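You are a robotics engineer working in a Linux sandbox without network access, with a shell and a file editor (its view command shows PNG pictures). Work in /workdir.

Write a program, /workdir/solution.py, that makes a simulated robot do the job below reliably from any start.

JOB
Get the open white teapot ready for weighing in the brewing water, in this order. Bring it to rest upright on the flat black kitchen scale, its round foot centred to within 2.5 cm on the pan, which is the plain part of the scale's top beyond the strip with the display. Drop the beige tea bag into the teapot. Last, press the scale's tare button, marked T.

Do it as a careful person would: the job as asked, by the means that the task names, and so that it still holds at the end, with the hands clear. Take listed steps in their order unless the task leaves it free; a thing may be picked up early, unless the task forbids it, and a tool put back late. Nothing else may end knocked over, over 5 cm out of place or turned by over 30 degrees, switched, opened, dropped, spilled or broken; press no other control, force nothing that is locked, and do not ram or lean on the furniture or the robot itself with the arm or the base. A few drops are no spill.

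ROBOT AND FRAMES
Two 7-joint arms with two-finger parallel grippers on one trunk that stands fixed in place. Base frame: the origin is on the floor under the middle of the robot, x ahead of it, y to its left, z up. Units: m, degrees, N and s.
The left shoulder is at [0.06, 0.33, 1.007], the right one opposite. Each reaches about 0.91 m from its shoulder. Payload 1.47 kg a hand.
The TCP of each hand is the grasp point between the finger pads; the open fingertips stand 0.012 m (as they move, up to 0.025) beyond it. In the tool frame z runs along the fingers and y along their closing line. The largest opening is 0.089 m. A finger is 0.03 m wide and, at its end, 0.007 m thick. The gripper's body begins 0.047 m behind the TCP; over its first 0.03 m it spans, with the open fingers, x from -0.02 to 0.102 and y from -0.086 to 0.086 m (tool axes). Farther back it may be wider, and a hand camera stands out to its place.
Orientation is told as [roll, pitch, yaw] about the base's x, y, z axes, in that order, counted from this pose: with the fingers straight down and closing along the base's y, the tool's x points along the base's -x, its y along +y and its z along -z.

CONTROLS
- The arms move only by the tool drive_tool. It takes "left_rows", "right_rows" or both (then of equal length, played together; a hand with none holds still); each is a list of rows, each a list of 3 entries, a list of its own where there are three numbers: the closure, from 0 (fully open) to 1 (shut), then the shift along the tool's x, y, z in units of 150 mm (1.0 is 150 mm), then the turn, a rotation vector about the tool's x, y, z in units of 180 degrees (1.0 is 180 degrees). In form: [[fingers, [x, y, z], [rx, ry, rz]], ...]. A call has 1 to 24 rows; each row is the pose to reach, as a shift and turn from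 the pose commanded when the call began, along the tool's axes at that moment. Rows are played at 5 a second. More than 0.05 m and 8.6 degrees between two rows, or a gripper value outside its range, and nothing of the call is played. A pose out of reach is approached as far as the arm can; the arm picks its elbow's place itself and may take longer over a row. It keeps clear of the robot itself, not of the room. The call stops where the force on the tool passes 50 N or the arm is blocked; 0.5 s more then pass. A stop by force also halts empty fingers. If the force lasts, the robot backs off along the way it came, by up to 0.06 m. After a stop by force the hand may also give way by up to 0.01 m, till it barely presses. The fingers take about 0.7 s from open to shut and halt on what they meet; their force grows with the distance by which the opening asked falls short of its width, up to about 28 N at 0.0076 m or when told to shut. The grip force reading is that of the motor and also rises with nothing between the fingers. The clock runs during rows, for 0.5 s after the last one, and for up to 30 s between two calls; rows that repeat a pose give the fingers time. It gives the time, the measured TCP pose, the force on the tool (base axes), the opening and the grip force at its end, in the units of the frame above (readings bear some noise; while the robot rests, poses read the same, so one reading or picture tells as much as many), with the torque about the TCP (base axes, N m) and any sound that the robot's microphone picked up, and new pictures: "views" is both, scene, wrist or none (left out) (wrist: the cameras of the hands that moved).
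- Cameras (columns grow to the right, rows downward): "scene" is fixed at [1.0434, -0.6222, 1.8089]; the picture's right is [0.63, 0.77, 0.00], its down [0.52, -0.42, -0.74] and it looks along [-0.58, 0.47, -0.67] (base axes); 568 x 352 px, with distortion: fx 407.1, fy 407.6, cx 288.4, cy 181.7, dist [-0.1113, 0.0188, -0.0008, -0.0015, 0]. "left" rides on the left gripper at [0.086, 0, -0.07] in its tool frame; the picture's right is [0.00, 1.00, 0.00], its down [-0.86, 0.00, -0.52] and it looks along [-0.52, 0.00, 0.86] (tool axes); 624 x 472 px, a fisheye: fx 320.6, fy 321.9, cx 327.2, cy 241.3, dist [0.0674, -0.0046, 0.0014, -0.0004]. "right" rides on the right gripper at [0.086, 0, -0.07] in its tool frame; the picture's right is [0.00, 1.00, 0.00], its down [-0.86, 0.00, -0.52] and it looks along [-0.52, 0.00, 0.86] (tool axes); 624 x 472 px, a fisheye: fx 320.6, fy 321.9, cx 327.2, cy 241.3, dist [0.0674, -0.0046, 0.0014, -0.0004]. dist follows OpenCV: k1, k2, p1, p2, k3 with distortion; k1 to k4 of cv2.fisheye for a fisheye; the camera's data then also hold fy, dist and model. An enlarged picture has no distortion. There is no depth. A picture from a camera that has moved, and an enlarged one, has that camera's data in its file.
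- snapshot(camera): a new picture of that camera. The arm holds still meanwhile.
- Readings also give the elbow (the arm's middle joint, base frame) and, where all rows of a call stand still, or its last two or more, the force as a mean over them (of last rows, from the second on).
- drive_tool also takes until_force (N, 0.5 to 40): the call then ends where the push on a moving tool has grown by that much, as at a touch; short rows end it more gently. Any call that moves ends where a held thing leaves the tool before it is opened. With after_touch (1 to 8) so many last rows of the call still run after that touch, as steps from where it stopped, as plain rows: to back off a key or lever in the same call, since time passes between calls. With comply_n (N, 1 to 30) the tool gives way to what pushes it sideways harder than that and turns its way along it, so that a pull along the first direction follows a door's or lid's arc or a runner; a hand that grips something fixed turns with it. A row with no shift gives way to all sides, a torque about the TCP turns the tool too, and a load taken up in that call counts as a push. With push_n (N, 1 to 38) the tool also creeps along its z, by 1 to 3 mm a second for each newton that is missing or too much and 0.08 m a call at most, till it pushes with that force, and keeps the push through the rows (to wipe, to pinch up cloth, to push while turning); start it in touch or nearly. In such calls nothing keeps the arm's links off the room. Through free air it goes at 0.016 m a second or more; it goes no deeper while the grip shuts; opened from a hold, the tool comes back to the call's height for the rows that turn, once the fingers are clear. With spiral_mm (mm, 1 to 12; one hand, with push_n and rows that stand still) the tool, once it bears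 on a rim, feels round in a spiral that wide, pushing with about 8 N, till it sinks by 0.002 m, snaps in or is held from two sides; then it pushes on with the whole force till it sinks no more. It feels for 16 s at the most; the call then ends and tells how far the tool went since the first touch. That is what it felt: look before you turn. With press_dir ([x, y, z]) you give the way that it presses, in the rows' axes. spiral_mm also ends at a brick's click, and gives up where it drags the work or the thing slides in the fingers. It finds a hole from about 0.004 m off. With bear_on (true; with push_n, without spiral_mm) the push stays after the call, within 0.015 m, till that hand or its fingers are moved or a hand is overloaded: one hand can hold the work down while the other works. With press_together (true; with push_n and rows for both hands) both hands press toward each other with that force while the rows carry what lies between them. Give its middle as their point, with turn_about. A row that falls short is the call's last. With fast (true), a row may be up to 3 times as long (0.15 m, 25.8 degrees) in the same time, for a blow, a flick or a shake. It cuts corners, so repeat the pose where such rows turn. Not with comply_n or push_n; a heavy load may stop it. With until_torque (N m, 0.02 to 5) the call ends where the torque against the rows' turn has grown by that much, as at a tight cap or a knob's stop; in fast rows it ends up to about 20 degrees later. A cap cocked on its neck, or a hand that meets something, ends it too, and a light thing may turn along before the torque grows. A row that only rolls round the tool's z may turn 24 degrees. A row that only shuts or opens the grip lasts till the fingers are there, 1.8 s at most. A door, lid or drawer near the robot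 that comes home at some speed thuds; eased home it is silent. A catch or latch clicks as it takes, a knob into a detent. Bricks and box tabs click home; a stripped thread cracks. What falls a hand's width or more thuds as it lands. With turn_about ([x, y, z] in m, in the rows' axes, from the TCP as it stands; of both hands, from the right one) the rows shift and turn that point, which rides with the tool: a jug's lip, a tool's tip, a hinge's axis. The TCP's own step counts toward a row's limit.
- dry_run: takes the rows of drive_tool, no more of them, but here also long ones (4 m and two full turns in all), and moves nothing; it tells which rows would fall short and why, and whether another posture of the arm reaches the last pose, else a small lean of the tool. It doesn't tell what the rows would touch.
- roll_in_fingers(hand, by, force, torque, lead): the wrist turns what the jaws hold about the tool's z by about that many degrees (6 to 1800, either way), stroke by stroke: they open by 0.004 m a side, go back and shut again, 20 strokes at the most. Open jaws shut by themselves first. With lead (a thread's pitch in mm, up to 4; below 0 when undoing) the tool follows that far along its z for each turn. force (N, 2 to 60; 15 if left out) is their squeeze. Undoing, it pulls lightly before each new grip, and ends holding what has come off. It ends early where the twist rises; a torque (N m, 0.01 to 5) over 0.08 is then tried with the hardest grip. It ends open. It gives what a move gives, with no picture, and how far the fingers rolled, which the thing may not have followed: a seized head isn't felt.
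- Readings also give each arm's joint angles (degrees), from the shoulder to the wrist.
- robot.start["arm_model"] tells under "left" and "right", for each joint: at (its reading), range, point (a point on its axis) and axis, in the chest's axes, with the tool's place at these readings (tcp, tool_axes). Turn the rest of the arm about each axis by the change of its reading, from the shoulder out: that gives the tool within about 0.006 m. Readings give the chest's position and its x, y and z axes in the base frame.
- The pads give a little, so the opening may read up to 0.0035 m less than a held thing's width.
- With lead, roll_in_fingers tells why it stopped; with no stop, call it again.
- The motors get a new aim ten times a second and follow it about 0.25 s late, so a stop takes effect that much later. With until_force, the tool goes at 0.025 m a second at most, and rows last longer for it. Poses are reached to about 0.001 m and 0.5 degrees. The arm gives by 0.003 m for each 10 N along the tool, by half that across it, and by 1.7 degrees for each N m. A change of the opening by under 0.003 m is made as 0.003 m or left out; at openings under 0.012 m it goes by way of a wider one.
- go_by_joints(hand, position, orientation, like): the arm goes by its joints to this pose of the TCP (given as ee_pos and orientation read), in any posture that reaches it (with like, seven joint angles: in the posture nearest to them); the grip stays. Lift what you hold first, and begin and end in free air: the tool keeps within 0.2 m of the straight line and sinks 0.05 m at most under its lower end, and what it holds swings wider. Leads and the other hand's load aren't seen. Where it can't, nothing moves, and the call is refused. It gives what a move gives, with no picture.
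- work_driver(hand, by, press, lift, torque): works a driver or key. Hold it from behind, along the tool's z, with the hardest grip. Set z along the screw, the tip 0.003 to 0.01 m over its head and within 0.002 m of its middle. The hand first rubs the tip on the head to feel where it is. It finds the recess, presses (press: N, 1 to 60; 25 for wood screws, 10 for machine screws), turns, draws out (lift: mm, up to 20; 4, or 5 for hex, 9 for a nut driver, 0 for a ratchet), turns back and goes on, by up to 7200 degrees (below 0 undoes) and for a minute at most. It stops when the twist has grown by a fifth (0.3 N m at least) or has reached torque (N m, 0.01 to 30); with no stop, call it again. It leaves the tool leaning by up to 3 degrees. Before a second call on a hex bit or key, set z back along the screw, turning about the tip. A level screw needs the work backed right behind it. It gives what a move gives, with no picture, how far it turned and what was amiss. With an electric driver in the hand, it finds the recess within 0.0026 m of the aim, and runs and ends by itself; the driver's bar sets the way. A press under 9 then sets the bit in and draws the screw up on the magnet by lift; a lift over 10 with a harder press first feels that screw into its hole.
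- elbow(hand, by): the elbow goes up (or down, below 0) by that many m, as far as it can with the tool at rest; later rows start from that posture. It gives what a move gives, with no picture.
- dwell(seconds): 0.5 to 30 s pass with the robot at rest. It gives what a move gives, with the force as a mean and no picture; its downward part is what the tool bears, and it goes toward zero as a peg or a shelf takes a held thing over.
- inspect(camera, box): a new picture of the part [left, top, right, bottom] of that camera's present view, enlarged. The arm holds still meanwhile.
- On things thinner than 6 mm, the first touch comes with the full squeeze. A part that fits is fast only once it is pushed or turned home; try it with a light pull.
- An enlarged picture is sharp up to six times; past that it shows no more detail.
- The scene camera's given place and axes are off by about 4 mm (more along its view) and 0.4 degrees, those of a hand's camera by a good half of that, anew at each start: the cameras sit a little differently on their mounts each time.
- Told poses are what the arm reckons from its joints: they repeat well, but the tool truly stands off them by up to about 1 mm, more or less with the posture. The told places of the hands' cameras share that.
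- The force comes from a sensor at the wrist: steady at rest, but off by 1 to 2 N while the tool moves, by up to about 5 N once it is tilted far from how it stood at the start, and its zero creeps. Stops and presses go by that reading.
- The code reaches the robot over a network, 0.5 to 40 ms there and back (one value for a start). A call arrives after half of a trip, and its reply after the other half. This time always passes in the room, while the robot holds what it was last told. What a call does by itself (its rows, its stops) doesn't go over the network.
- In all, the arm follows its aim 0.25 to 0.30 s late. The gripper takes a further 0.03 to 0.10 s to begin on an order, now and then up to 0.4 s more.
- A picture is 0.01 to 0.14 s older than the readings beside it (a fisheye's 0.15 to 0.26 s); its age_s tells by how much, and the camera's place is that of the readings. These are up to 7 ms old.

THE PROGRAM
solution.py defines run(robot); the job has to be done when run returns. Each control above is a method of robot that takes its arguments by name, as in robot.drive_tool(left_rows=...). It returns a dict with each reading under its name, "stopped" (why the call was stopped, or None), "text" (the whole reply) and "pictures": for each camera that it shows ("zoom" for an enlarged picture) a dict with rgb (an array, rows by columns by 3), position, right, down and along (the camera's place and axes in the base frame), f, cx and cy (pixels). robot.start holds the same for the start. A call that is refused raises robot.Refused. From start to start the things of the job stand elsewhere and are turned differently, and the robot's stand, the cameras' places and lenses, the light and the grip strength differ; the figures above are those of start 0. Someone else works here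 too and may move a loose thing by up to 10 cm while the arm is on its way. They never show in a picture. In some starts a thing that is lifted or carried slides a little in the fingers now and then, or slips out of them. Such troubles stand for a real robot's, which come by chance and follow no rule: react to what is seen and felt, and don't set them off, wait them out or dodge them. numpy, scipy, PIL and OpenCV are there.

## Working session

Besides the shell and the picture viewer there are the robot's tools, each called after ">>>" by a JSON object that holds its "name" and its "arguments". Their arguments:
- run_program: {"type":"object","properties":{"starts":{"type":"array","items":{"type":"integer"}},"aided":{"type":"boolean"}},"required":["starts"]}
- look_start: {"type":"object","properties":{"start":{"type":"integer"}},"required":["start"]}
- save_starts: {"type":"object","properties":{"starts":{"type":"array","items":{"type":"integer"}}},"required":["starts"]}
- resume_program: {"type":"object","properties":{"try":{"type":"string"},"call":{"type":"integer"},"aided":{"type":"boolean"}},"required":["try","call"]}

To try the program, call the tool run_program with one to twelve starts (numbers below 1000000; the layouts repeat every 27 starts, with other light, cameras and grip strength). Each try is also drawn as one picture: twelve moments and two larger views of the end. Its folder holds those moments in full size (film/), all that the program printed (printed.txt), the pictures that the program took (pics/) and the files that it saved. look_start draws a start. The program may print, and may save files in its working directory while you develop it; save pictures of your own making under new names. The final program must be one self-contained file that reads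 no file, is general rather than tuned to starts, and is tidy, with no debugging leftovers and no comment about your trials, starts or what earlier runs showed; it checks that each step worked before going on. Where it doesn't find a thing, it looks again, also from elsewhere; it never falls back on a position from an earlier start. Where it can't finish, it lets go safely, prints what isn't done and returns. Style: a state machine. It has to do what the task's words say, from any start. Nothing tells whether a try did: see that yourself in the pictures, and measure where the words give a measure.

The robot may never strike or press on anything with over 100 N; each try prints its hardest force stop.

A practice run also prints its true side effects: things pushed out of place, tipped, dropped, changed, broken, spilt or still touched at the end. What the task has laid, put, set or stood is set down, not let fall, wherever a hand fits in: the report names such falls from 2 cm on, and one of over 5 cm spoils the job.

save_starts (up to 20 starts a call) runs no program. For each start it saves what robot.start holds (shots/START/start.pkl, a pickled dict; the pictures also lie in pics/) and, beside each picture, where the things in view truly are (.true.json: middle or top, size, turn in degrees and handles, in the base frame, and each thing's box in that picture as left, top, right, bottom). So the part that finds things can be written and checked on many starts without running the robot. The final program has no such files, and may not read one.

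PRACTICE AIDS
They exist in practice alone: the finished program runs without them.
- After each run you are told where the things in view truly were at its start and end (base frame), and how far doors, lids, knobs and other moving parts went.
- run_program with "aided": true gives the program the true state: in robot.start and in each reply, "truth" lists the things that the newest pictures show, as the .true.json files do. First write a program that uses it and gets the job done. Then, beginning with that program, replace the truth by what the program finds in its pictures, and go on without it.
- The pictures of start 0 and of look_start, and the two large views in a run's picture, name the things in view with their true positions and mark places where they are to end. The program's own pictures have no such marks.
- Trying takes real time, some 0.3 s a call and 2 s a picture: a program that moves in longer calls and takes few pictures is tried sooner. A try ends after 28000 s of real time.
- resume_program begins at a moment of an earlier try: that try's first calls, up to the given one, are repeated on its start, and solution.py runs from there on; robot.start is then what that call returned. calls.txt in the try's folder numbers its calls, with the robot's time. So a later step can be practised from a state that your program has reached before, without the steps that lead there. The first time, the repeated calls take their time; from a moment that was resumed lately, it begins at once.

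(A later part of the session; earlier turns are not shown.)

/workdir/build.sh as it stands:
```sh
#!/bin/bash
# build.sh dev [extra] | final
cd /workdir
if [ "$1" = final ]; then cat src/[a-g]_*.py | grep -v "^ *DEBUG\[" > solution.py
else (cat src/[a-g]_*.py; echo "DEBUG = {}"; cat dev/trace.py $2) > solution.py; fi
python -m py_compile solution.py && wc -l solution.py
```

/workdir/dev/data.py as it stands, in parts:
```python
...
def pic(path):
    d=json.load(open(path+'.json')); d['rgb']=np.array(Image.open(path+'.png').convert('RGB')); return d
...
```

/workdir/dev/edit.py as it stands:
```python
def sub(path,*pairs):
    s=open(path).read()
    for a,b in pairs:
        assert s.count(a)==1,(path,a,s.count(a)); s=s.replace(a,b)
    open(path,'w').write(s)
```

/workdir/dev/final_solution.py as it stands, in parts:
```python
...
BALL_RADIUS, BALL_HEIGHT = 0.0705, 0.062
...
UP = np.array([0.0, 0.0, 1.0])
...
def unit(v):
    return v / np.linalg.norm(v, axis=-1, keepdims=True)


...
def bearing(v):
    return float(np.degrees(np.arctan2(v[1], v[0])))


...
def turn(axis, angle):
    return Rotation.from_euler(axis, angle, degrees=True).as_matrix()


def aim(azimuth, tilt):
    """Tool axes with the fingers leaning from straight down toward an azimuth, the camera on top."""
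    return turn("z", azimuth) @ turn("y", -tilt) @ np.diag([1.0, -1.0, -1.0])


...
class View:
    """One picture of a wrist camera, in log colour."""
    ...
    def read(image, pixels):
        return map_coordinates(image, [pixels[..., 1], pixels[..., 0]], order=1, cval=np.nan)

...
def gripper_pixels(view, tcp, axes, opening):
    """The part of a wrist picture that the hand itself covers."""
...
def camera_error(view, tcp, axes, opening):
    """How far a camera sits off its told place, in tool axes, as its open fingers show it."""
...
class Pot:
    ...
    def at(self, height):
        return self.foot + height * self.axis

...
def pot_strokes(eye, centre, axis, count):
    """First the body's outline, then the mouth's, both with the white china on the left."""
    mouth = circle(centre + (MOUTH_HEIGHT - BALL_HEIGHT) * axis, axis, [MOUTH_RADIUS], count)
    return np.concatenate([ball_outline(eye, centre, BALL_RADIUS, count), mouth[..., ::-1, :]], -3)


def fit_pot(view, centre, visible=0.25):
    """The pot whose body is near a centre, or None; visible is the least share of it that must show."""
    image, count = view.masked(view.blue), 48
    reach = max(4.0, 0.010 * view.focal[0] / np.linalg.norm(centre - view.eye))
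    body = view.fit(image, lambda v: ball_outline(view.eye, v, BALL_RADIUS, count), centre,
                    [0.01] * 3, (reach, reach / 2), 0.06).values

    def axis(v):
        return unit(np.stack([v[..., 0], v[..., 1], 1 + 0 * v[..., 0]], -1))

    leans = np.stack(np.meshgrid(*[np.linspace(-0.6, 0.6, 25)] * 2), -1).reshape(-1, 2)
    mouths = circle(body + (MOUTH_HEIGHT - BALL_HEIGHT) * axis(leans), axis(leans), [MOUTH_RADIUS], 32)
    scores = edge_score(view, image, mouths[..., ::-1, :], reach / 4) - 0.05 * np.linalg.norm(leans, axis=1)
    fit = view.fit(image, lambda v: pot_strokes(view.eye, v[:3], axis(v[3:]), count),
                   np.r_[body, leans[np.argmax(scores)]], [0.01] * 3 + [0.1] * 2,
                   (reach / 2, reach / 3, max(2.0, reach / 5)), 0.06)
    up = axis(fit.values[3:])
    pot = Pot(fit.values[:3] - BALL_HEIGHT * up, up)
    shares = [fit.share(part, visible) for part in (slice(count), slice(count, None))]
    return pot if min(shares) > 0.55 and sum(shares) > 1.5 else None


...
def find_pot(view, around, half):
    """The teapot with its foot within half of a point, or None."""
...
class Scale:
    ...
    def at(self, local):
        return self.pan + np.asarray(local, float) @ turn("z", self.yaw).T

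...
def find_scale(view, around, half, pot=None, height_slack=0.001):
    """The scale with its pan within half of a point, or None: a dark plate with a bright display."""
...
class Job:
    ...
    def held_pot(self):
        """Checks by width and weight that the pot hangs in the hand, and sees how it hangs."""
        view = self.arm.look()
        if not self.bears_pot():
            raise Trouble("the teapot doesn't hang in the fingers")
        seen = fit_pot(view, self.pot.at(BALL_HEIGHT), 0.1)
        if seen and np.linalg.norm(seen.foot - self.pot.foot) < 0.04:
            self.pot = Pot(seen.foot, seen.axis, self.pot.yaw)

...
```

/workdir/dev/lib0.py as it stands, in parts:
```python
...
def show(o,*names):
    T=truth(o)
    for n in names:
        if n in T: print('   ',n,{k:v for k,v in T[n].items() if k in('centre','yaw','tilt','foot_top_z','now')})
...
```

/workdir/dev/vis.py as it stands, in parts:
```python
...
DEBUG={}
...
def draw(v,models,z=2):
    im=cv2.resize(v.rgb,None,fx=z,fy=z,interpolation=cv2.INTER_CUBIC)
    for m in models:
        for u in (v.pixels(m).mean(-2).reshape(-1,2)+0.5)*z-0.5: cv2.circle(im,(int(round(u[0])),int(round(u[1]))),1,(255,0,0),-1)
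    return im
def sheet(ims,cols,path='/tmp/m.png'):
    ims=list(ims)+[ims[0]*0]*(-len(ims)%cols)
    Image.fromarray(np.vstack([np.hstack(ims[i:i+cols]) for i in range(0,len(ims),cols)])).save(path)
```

>>> {"name": "resume_program", "arguments": {"try": "025_start777777", "call": 34}}

```text
start 777777: the program ran to its end; ended at 57 s after 5 calls; force stops 0; side effects: teapot is still touched; picture: runs/026_start777777/film.png
truly, at the start (base frame, m): teapot middle [0.67, -0.058, 0.969], turned -180.0 degrees; kitchen scale pan top [0.728, 0.179, 0.928], turned -92.0 degrees; tea bag middle [0.65, 0.37, 0.915]; kitchen scale tare button middle [0.622, 0.128, 0.929], slid to -0.0 (shut 0.0, open 0.002)
truly, at the end (base frame, m): teapot middle [0.658, -0.011, 0.974], turned 180.0 degrees; kitchen scale pan top [0.728, 0.179, 0.928], turned -92.0 degrees; tea bag middle [0.65, 0.37, 0.915]; kitchen scale tare button middle [0.622, 0.128, 0.929], slid to -0.0 (shut 0.0, open 0.002); kitchen scale middle [0.71, 0.18, 0.919], turned -92.0 degrees; kettle base middle [0.918, -0.017, 0.921], turned -170.0 degrees; sugar bowl lid middle [0.95, 0.18, 0.986], turned 90.0 degrees; sugar bowl middle [0.95, 0.18, 0.942], turned 90.0 degrees; large cup button middle [0.738, 0.394, 1.09], slid to -0.0 (shut 0.0, open 0.002); small cup button middle [0.738, 0.42, 1.09], slid to -0.0 (shut 0.0, open 0.002); power button middle [0.738, 0.502, 1.09], slid to -0.0 (shut 0.0, open 0.002); dishwasher program dial middle [0.591, 0.244, 0.777], turned to 0.0 degrees (shut 0.0, open 240.0); coffee machine lid middle [0.792, 0.45, 1.145], turned to -0.0 degrees (shut 0.0, open 100.0); kettle base cord middle [1.113, -0.043, 0.937]
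truly, parts that move: kitchen scale tare button slides from 0 (shut) to 2 (open) mm: -0 at the start, -0 to -0 on the way, -0 at the end; large cup button slides from 0 (shut) to 2 (open) mm: -0 at the start, -0 to -0 on the way, -0 at the end; small cup button slides from 0 (shut) to 2 (open) mm: -0 at the start, -0 to -0 on the way, -0 at the end; coffee machine lid turns from 0 (shut) to 100 (open) degrees: -0 at the start, -0 to -0 on the way, -0 at the end; dishwasher program dial turns from 0 (shut) to 240 (open) degrees: 0 at the start, 0 to 0 on the way, 0 at the end; power button slides from 0 (shut) to 2 (open) mm: -0 at the start, -0 to -0 on the way, -0 at the end
resumed 53.8 {'left_ee_pos': [0.419, 0.3984, 1.1692], 'left_contact_force': [2.0, 4.9, -1.1], 'left_gripper_width': 0.0888, 'left_grasp_force': 0.0, 'right_ee_pos': [0.689, 0.0113, 1.0284], 'right_contact_force': [4.0, -0.9, 6.3], 'right_gripper_width': 0.006, 'right_grasp_force': 28.2}
dwell 54.8 {'left_ee_pos': [0.4189, 0.3985, 1.1692], 'left_contact_force': [2.0, 4.8, -1.2], 'left_mean force': [1.86, 4.82, -1.16], 'left_gripper_width': 0.0888, 'left_grasp_force': 0.1, 'right_ee_pos': [0.6889, 0.0114, 1.0285], 'right_contact_force': [4.6, -0.9, 5.8], 'right_mean force': [4.41, -0.85, 5.79], 'right_gripper_width': 0.006, 'right_grasp_force': 28.5}
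dwell 55.9 {'left_ee_pos': [0.4189, 0.3985, 1.1692], 'left_contact_force': [1.9, 4.8, -1.2], 'left_mean force': [1.88, 4.83, -1.12], 'left_gripper_width': 0.0888, 'left_grasp_force': 0.1, 'right_ee_pos': [0.6889, 0.0114, 1.0285], 'right_contact_force': [4.4, -0.9, 5.8], 'right_mean force': [4.39, -0.84, 5.81], 'right_gripper_width': 0.006, 'right_grasp_force': 28.2}
dwell 56.9 {'left_ee_pos': [0.4189, 0.3985, 1.1692], 'left_contact_force': [1.9, 4.9, -1.1], 'left_mean force': [1.88, 4.81, -1.09], 'left_gripper_width': 0.0888, 'left_grasp_force': 0.0, 'right_ee_pos': [0.6889, 0.0114, 1.0285], 'right_contact_force': [4.5, -0.8, 5.7], 'right_mean force': [4.38, -0.86, 5.81], 'right_gripper_width': 0.006, 'right_grasp_force': 27.7}
```

>>> {"name": "resume_program", "arguments": {"try": "024_start1004", "call": 22}}

```text
start 1004: the program ran to its end; ended at 37 s after 5 calls; force stops 0; side effects: teapot is still touched; picture: runs/027_start1004/film.png
truly, at the start (base frame, m): teapot middle [0.674, -0.016, 0.969], turned -180.0 degrees; kitchen scale pan top [0.728, 0.18, 0.928], turned -92.0 degrees; tea bag middle [0.65, 0.37, 0.915]; kitchen scale tare button middle [0.622, 0.128, 0.929], slid to -0.0 (shut 0.0, open 0.002)
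truly, at the end (base frame, m): teapot middle [0.688, -0.02, 0.97], turned -178.0 degrees; kitchen scale pan top [0.728, 0.18, 0.928], turned -92.0 degrees; tea bag middle [0.65, 0.37, 0.915]; kitchen scale tare button middle [0.622, 0.128, 0.929], slid to -0.0 (shut 0.0, open 0.002); kitchen scale middle [0.71, 0.18, 0.919], turned -92.0 degrees; kettle base middle [0.918, -0.017, 0.921], turned -170.0 degrees; sugar bowl lid middle [0.95, 0.18, 0.986], turned 90.0 degrees; sugar bowl middle [0.95, 0.18, 0.942], turned 90.0 degrees; dishwasher program dial middle [0.591, 0.244, 0.777], turned to 0.0 degrees (shut 0.0, open 240.0); kettle base cord middle [1.113, -0.043, 0.937]
truly, parts that move: kitchen scale tare button slides from 0 (shut) to 2 (open) mm: -0 at the start, -0 to -0 on the way, -0 at the end; large cup button slides from 0 (shut) to 2 (open) mm: -0 at the start, -0 to -0 on the way, -0 at the end; small cup button slides from 0 (shut) to 2 (open) mm: -0 at the start, -0 to -0 on the way, -0 at the end; coffee machine lid turns from 0 (shut) to 100 (open) degrees: -0 at the start, -0 to -0 on the way, -0 at the end; power button slides from 0 (shut) to 2 (open) mm: -0 at the start, -0 to -0 on the way, -0 at the end; dishwasher program dial turns from 0 (shut) to 240 (open) degrees: 0 at the start, 0 to 0 on the way, 0 at the end
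resumed 33.7 {'left_ee_pos': [0.7066, -0.0275, 1.0401], 'left_contact_force': [0.1, 0.2, -1.2], 'left_gripper_width': 0.008, 'left_grasp_force': 0.5, 'right_ee_pos': [0.4194, -0.3091, 1.1691], 'right_contact_force': [-4.2, -0.9, -2.4], 'right_gripper_width': 0.0889, 'right_grasp_force': 0.1}
dwell 34.7 {'left_ee_pos': [0.7058, -0.0279, 1.0427], 'left_contact_force': [-1.4, 0.9, 2.8], 'left_mean force': [-1.46, 0.73, 2.01], 'left_gripper_width': 0.0, 'left_grasp_force': 15.0, 'right_ee_pos': [0.4192, -0.3091, 1.1692], 'right_contact_force': [-4.2, -0.9, -2.5], 'right_mean force': [-4.28, -0.9, -2.38], 'right_gripper_width': 0.0889, 'right_grasp_force': 0.1}
dwell 35.7 {'left_ee_pos': [0.7058, -0.0279, 1.0427], 'left_contact_force': [-1.5, 1.1, 2.5], 'left_mean force': [-1.46, 0.9, 2.57], 'left_gripper_width': 0.0, 'left_grasp_force': 15.0, 'right_ee_pos': [0.4192, -0.3091, 1.1692], 'right_contact_force': [-4.2, -0.9, -2.4], 'right_mean force': [-4.29, -0.88, -2.38], 'right_gripper_width': 0.0889, 'right_grasp_force': 0.1}
dwell 36.7 {'left_ee_pos': [0.7058, -0.0279, 1.0427], 'left_contact_force': [-1.3, 0.6, 2.5], 'left_mean force': [-1.44, 0.89, 2.54], 'left_gripper_width': 0.0, 'left_grasp_force': 15.3, 'right_ee_pos': [0.4192, -0.3091, 1.1692], 'right_contact_force': [-4.3, -0.9, -2.5], 'right_mean force': [-4.3, -0.88, -2.38], 'right_gripper_width': 0.0889, 'right_grasp_force': 0.1}
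```

```bash
cd /workdir && cp dev/final_solution.py solution.py && cmp solution.py runs/025_start424242/solution.py && echo restored; ls -d runs/02[6-9]*
```

```text
restored
runs/026_start777777
runs/027_start1004
```

```bash
cd /workdir && cat dev/data.py | head -40; cat > /tmp/held.py <<'E'
exec(open('/workdir/dev/vis.py').read())
import json
np.set_printoptions(suppress=True,precision=4,linewidth=150)
CAM=np.array([0.086,0,-0.07])
def view_of(path,w,shift=None):
    P=pic(path); r,d,a=(np.array(P[k]) for k in('right','down','along'))
    y=r; x=-0.856*d-0.517*a; x/=np.linalg.norm(x); R=np.stack([x,y,np.cross(x,y)],1)
    p=np.array(P['position'])-R@CAM
    v=View(P,0.0 if shift is None else R@shift); v.rgb=P['rgb']; v.R=R; v.p=p
    if shift is not None: v.hidden|=gripper_pixels(v,p,R,w)
    return v
ims=[]
for run,seq in (('025_start777777',('031_right','040_right','044_right','070_left','079_left','082_left','089_left')),('025_start123456',('031_right','040_right','044_right','062_left','071_left','074_left','081_left'))):
    b=f'/workdir/runs/{run}/pics/'; sh={}
    for h,n in (('left','008_left'),('right','012_right')):
        v=view_of(b+n,0.0888); sh[h]=camera_error(v,v.p,v.R,0.0888)
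    v=view_of(b+'008_left',0.0888,sh['left']); s=find_scale(v,np.array([0.7,0.24,0.918]),0.35,find_pot(v,np.array([0.7,0.24,0.9]),0.4),0.03)
    print(run,sh,'scale',s)
    for i,n in enumerate(seq):
        h=n.split('_')[1]; first=i in(0,3)
        v=view_of(b+n,0.023 if first else 0.006,sh[h])
        if first: pot=find_pot(v,np.array([v.p[0],v.p[1],0.91]),0.15)
        else:
            z=v.R[:,2]; hd=unit(z*[1,1,0]); guess=v.p+0.003*z-0.041*hd-0.112*UP
            pot=fit_pot(v,guess+BALL_HEIGHT*UP,0.1); print('   nominal foot',guess,end='')
            if h=='right' or run.endswith('456'): ims.append(draw(v,[pot_strokes(v.eye,DEBUG['pot'][2].at(BALL_HEIGHT),DEBUG['pot'][2].axis,48)],1))
        print(' ',n,'tcp',v.p,None if pot is None else (pot.foot,round(pot.tilt,1)),np.round(DEBUG['pot'][:2],2))
sheet([cv2.resize(i,None,fx=.7,fy=.7) for i in ims],4,'/workdir/pics/held.png')
E
python /tmp/held.py
```

```text
import glob,os,pickle,json,numpy as np
from PIL import Image
from lib0 import ori
def pic(path):
    d=json.load(open(path+'.json')); d['rgb']=np.array(Image.open(path+'.png').convert('RGB')); return d
def items(pattern='runs/014_*'):
    for r in sorted(glob.glob('/workdir/'+pattern)):
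        if not os.path.exists(r+'/log.pkl'): continue
        L=pickle.load(open(r+'/log.pkl','rb')); T={}; last=None; S={}
        for n in sorted(L):
            o=L[n]
            if 'left_ee_pos' in o: last=o
            for t in o.get('truth') or []:
                T[t['name']+('_floor' if t['name']=='teapot' and 'top' in t else '')]=t
            S[n]=(last,dict(T),o['call'])
        at=2
        fs=[f for f in sorted(glob.glob(r+'/pics/*_left.json')+glob.glob(r+'/pics/*_right.json')) if '/000_' not in f]
        sn=[n for n in sorted(S) if S[n][2]=='snapshot']
        if len(sn)==len(fs):
            for f,n in zip(fs,sn):
                yield dict(path=f[:-5],run=os.path.basename(r),n=int(os.path.basename(f)[:3]),call=n,cam=f.split('_')[-1][:-5],T=S[n][1],o=S[n][0])
            continue
        for f in sorted(glob.glob(r+'/pics/*_left.json')+glob.glob(r+'/pics/*_right.json')):
            if '/000_' in f: continue
            d=json.load(open(f)); h=f.split('_')[-1][:-5]
            for n in sorted(S):
                o=S[n][0]
                if n>at and o and np.linalg.norm(np.array(o[h+'_ee_pos'])+ori(*o[h+'_orientation'])@[0.085,0,-0.069]-d['position'])<0.007:
                    at=n; yield dict(path=f[:-5],run=os.path.basename(r),n=int(os.path.basename(f)[:3]),call=n,cam=h,T=S[n][1],o=o); break
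def tpot(t):
    a=np.radians(t['yaw']+180); u=np.array([np.cos(a),np.sin(a),0]); p=np.array(t['centre'])-0.004*u; p[2]=t['centre'][2]-0.059; return p
025_start777777 {'left': array([-0.0028,  0.    ,  0.0025]), 'right': array([-0.0006, -0.0007, -0.0003])} scale Scale(pan=array([0.7272, 0.1801, 0.9255]), yaw=-1.985774652508744)
  031_right tcp [ 0.705  -0.1106  1.0733] (array([ 0.7008, -0.1131,  0.9093]), 0.2) [0.92 0.91]
   nominal foot [ 0.7004 -0.113   0.9222]  040_right tcp [ 0.7361 -0.0975  1.0364] (array([ 0.6918, -0.1098,  0.9362]), 7.3) [0.69 1.  ]
   nominal foot [0.6495 0.0001 0.9136]  044_right tcp [0.6866 0.0114 1.0277] (array([ 0.653 , -0.0168,  0.9153]), 6.1) [0.71 1.  ]
  070_left tcp [ 0.6624 -0.0103  1.073 ] (array([ 0.6571, -0.008 ,  0.9093]), 0.3) [0.85 0.97]
   nominal foot [ 0.658  -0.0079  0.9229]  079_left tcp [ 0.6942 -0.0221  1.037 ] (array([ 0.6555, -0.0056,  0.922 ]), 0.6) [1. 1.]
   nominal foot [0.6713 0.0258 0.9231]  082_left tcp [0.7074 0.0116 1.0372] (array([0.6689, 0.0282, 0.9224]), 0.7) [1. 1.]
   nominal foot [0.7303 0.1796 0.9412]  089_left tcp [0.7657 0.1636 1.0553] (array([0.7276, 0.1823, 0.9415]), 1.0) [1. 1.]
025_start123456 {'left': array([-0.0023, -0.0018, -0.0002]), 'right': array([ 0.0024, -0.0001, -0.0047])} scale Scale(pan=array([0.7268, 0.1804, 0.9242]), yaw=-1.9232297676255474)
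  031_right tcp [ 0.7236 -0.0966  1.0739] (array([ 0.7185, -0.0992,  0.9091]), 0.5) [0.95 1.  ]
   nominal foot [ 0.7185 -0.0996  0.9206]  040_right tcp [ 0.7541 -0.0842  1.0347] (array([ 0.7144, -0.1009,  0.9193]), 1.7) [0.86 1.  ]
   nominal foot [ 0.6536 -0.0105  0.9248]  044_right tcp [0.6892 0.005  1.0389] (array([ 0.6498, -0.0117,  0.9231]), 1.6) [0.87 1.  ]
  062_left tcp [ 0.66   -0.0104  1.0716] (array([ 0.6544, -0.0083,  0.9081]), 0.5) [0.82 0.94]
   nominal foot [ 0.6556 -0.0076  0.9207]  071_left tcp [ 0.6918 -0.0216  1.0348] (array([ 0.6493, -0.0058,  0.9221]), 2.8) [1. 1.]
   nominal foot [0.6698 0.0256 0.922 ]  074_left tcp [0.7061 0.0115 1.0361] (array([0.6636, 0.0273, 0.9231]), 2.7) [1. 1.]
   nominal foot [0.7341 0.1802 0.9395]  081_left tcp [0.7703 0.1662 1.0537] (array([0.7309, 0.1761, 0.9354]), 5.1) [0.93 1.  ]
```

```bash
cd /workdir && cat > /tmp/held2.py <<'E'
exec(open('/tmp/held.py').read().split('ims=[]')[0])
import multiprocessing as mp, pickle
def one(run):
    b=run+'/pics/'; out=[]
    try:
        fs=sorted(f[:-5] for f in glob.glob(b+'*_left.json')+glob.glob(b+'*_right.json') if '/000_' not in f)
        sh={}
        for h in ('left','right'):
            v=view_of(next(f for f in fs if f.endswith(h)),0.0888); e=camera_error(v,v.p,v.R,0.0888); sh[h]=np.zeros(3) if e is None else e
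        for f in fs:
            h=f.split('_')[-1]; v=view_of(f,0.006,sh[h]); z=v.R[:,2]
            tilt=np.degrees(np.arccos(-z[2]))
            if not(abs(v.R[2,0])<0.35 and v.p[2]<1.068 and tilt>38): continue
            lean=v.R@(aim(0,45)@turn('z',90)).T
            guess=v.p+0.003*z-lean@np.array([0.041,0,0.112])
            pot=fit_pot(v,guess+BALL_HEIGHT*lean[:,2],0.1); d=DEBUG['pot']
            rim=d[2].foot+d[2].lean@(0.041*unit(z*[1,1,0])+0.112*UP)
            out.append((f.split('runs/')[1],pot is not None,d[0],d[1],(d[2].foot-guess)@turn('z',bearing(z)),d[2].tilt,np.linalg.norm(rim-v.p-0.003*z),v.p[2]))
    except Exception as e: print(run,e)
    return out
cv2.setNumThreads(1)
with mp.Pool(4) as P: R=sum(P.map(one,sorted(glob.glob('/workdir/runs/01[6-9]_*')+glob.glob('/workdir/runs/02[0-5]_*'))),[])
pickle.dump(R,open('/tmp/held.pkl','wb'))
A=[r for r in R if r[1]]; print(len(R),len(A))
D=np.array([r[4] for r in A]); print('offset pct',np.percentile(D,[0,2,50,98,100],axis=0))
for r in R:
    if r[1] and (r[2]<0.8 or r[4][2]>0.004 or r[4][2]<-0.006 or r[5]>5): print(r[0].replace('/pics',''),round(r[2],2),round(r[3],2),np.round(r[4]*1000),'tilt',round(r[5],1),'rim',round(r[6]*1000))
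print('rejected',[(r[0].replace('/pics',''),round(r[2],2),round(r[3],2)) for r in R if not r[1]][:25])
E
OMP_NUM_THREADS=1 OPENBLAS_NUM_THREADS=1 python /tmp/held2.py
```

```text
373 368
offset pct [[-0.0077 -0.0047 -0.0149]
 [-0.0069 -0.0013 -0.0035]
 [-0.0047  0.0006  0.0004]
 [-0.0012  0.0027  0.0031]
 [ 0.0133  0.0064  0.0141]]
018_start0/112_left 1.0 1.0 [ 8.  3. -9.] tilt 1.7 rim 14
020_start3/104_left 0.79 0.83 [-5.  1.  3.] tilt 1.7 rim 3
020_start3/110_left 0.79 0.83 [-5.  0.  3.] tilt 1.5 rim 3
020_start4/083_left 1.0 1.0 [ 10.   2. -11.] tilt 1.8 rim 16
021_start30/060_left 1.0 1.0 [ 7.  5. -8.] tilt 3.2 rim 13
022_start0/040_left 1.0 1.0 [ 6.  1. -9.] tilt 1.3 rim 13
023_start40/029_left 0.93 0.62 [2. 0. 1.] tilt 5.2 rim 8
024_start1002/043_right 0.71 0.83 [-7.  2.  3.] tilt 3.4 rim 3
024_start1004/029_left 1.0 1.0 [ 13.   1. -15.] tilt 1.6 rim 22
025_start123456/081_left 0.93 1.0 [-2. -5. -4.] tilt 5.3 rim 9
025_start777777/040_right 0.69 1.0 [-6.  6. 14.] tilt 7.4 rim 14
025_start777777/044_right 0.71 1.0 [-7.  1.  2.] tilt 6.2 rim 5
025_start987654/033_left 1.0 0.62 [-8.  1.  4.] tilt 3.4 rim 3
rejected [('016_start16/282_left', np.float64(0.87), np.float64(0.0)), ('016_start16/288_left', np.float64(0.87), np.float64(0.22)), ('018_start0/039_right', np.float64(0.57), np.float64(0.83)), ('018_start1/043_left', np.float64(0.15), np.float64(0.35)), ('021_start30/135_right', np.float64(0.87), np.float64(0.62))]
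```

View /workdir/pics/held.png

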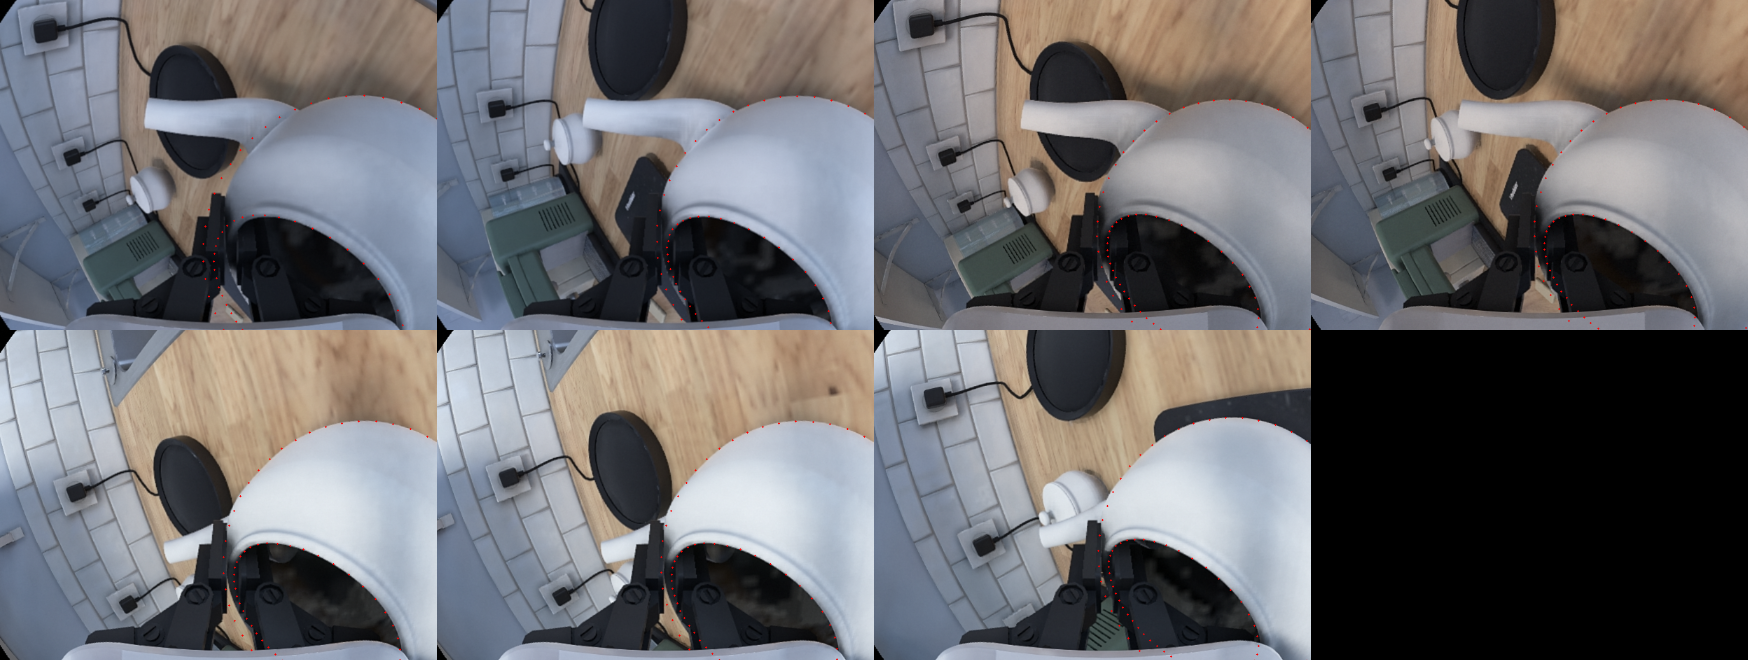

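```bash
cd /workdir && python - <<'E'
import sys; sys.path.insert(0,'dev')
from edit import sub
sub('src/c_pot.py',
('''def fit_pot(view, centre, visible=0.25):
    """The pot whose body is near a centre, or None; visible is the least share of it that must show."""
''','''def fit_pot(view, centre, visible=0.25, matched=0.55):
    """The pot whose body is near a centre, or None.

    visible is the least share of each outline that must show, matched the least share of that on an edge.
    """
'''),
("min(shares) > 0.55 and","min(shares) > matched and"))
sub('src/g_job.py',
('''        """Checks by width and weight that the pot hangs in the hand, and sees how it hangs."""
''','''        """Checks by width and weight that the pot hangs in the hand, and sees how; it can only slide down."""
'''),
("""        seen = fit_pot(view, self.pot.at(BALL_HEIGHT), 0.1)
        if seen and np.linalg.norm(seen.foot - self.pot.foot) < 0.04:
""","""        seen = fit_pot(view, self.pot.at(BALL_HEIGHT), 0.1, 0.75)
        if seen and np.linalg.norm(seen.foot - self.pot.foot) < 0.04 and seen.foot[2] < self.pot.foot[2] + 0.005:
"""))
E
./build.sh final && diff solution.py dev/final_solution.py; grep -c -i "debug\|hook" solution.py; awk 'length>120' solution.py
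```

```text
1180 solution.py
315,319c315,316
< def fit_pot(view, centre, visible=0.25, matched=0.55):
<     """The pot whose body is near a centre, or None.
< 
<     visible is the least share of each outline that must show, matched the least share of that on an edge.
<     """
---
> def fit_pot(view, centre, visible=0.25):
>     """The pot whose body is near a centre, or None; visible is the least share of it that must show."""
337c334
<     return pot if min(shares) > matched and sum(shares) > 1.5 else None
---
>     return pot if min(shares) > 0.55 and sum(shares) > 1.5 else None
893c890
<         """Checks by width and weight that the pot hangs in the hand, and sees how; it can only slide down."""
---
>         """Checks by width and weight that the pot hangs in the hand, and sees how it hangs."""
897,898c894,895
<         seen = fit_pot(view, self.pot.at(BALL_HEIGHT), 0.1, 0.75)
<         if seen and np.linalg.norm(seen.foot - self.pot.foot) < 0.04 and seen.foot[2] < self.pot.foot[2] + 0.005:
---
>         seen = fit_pot(view, self.pot.at(BALL_HEIGHT), 0.1)
>         if seen and np.linalg.norm(seen.foot - self.pot.foot) < 0.04:
0
```

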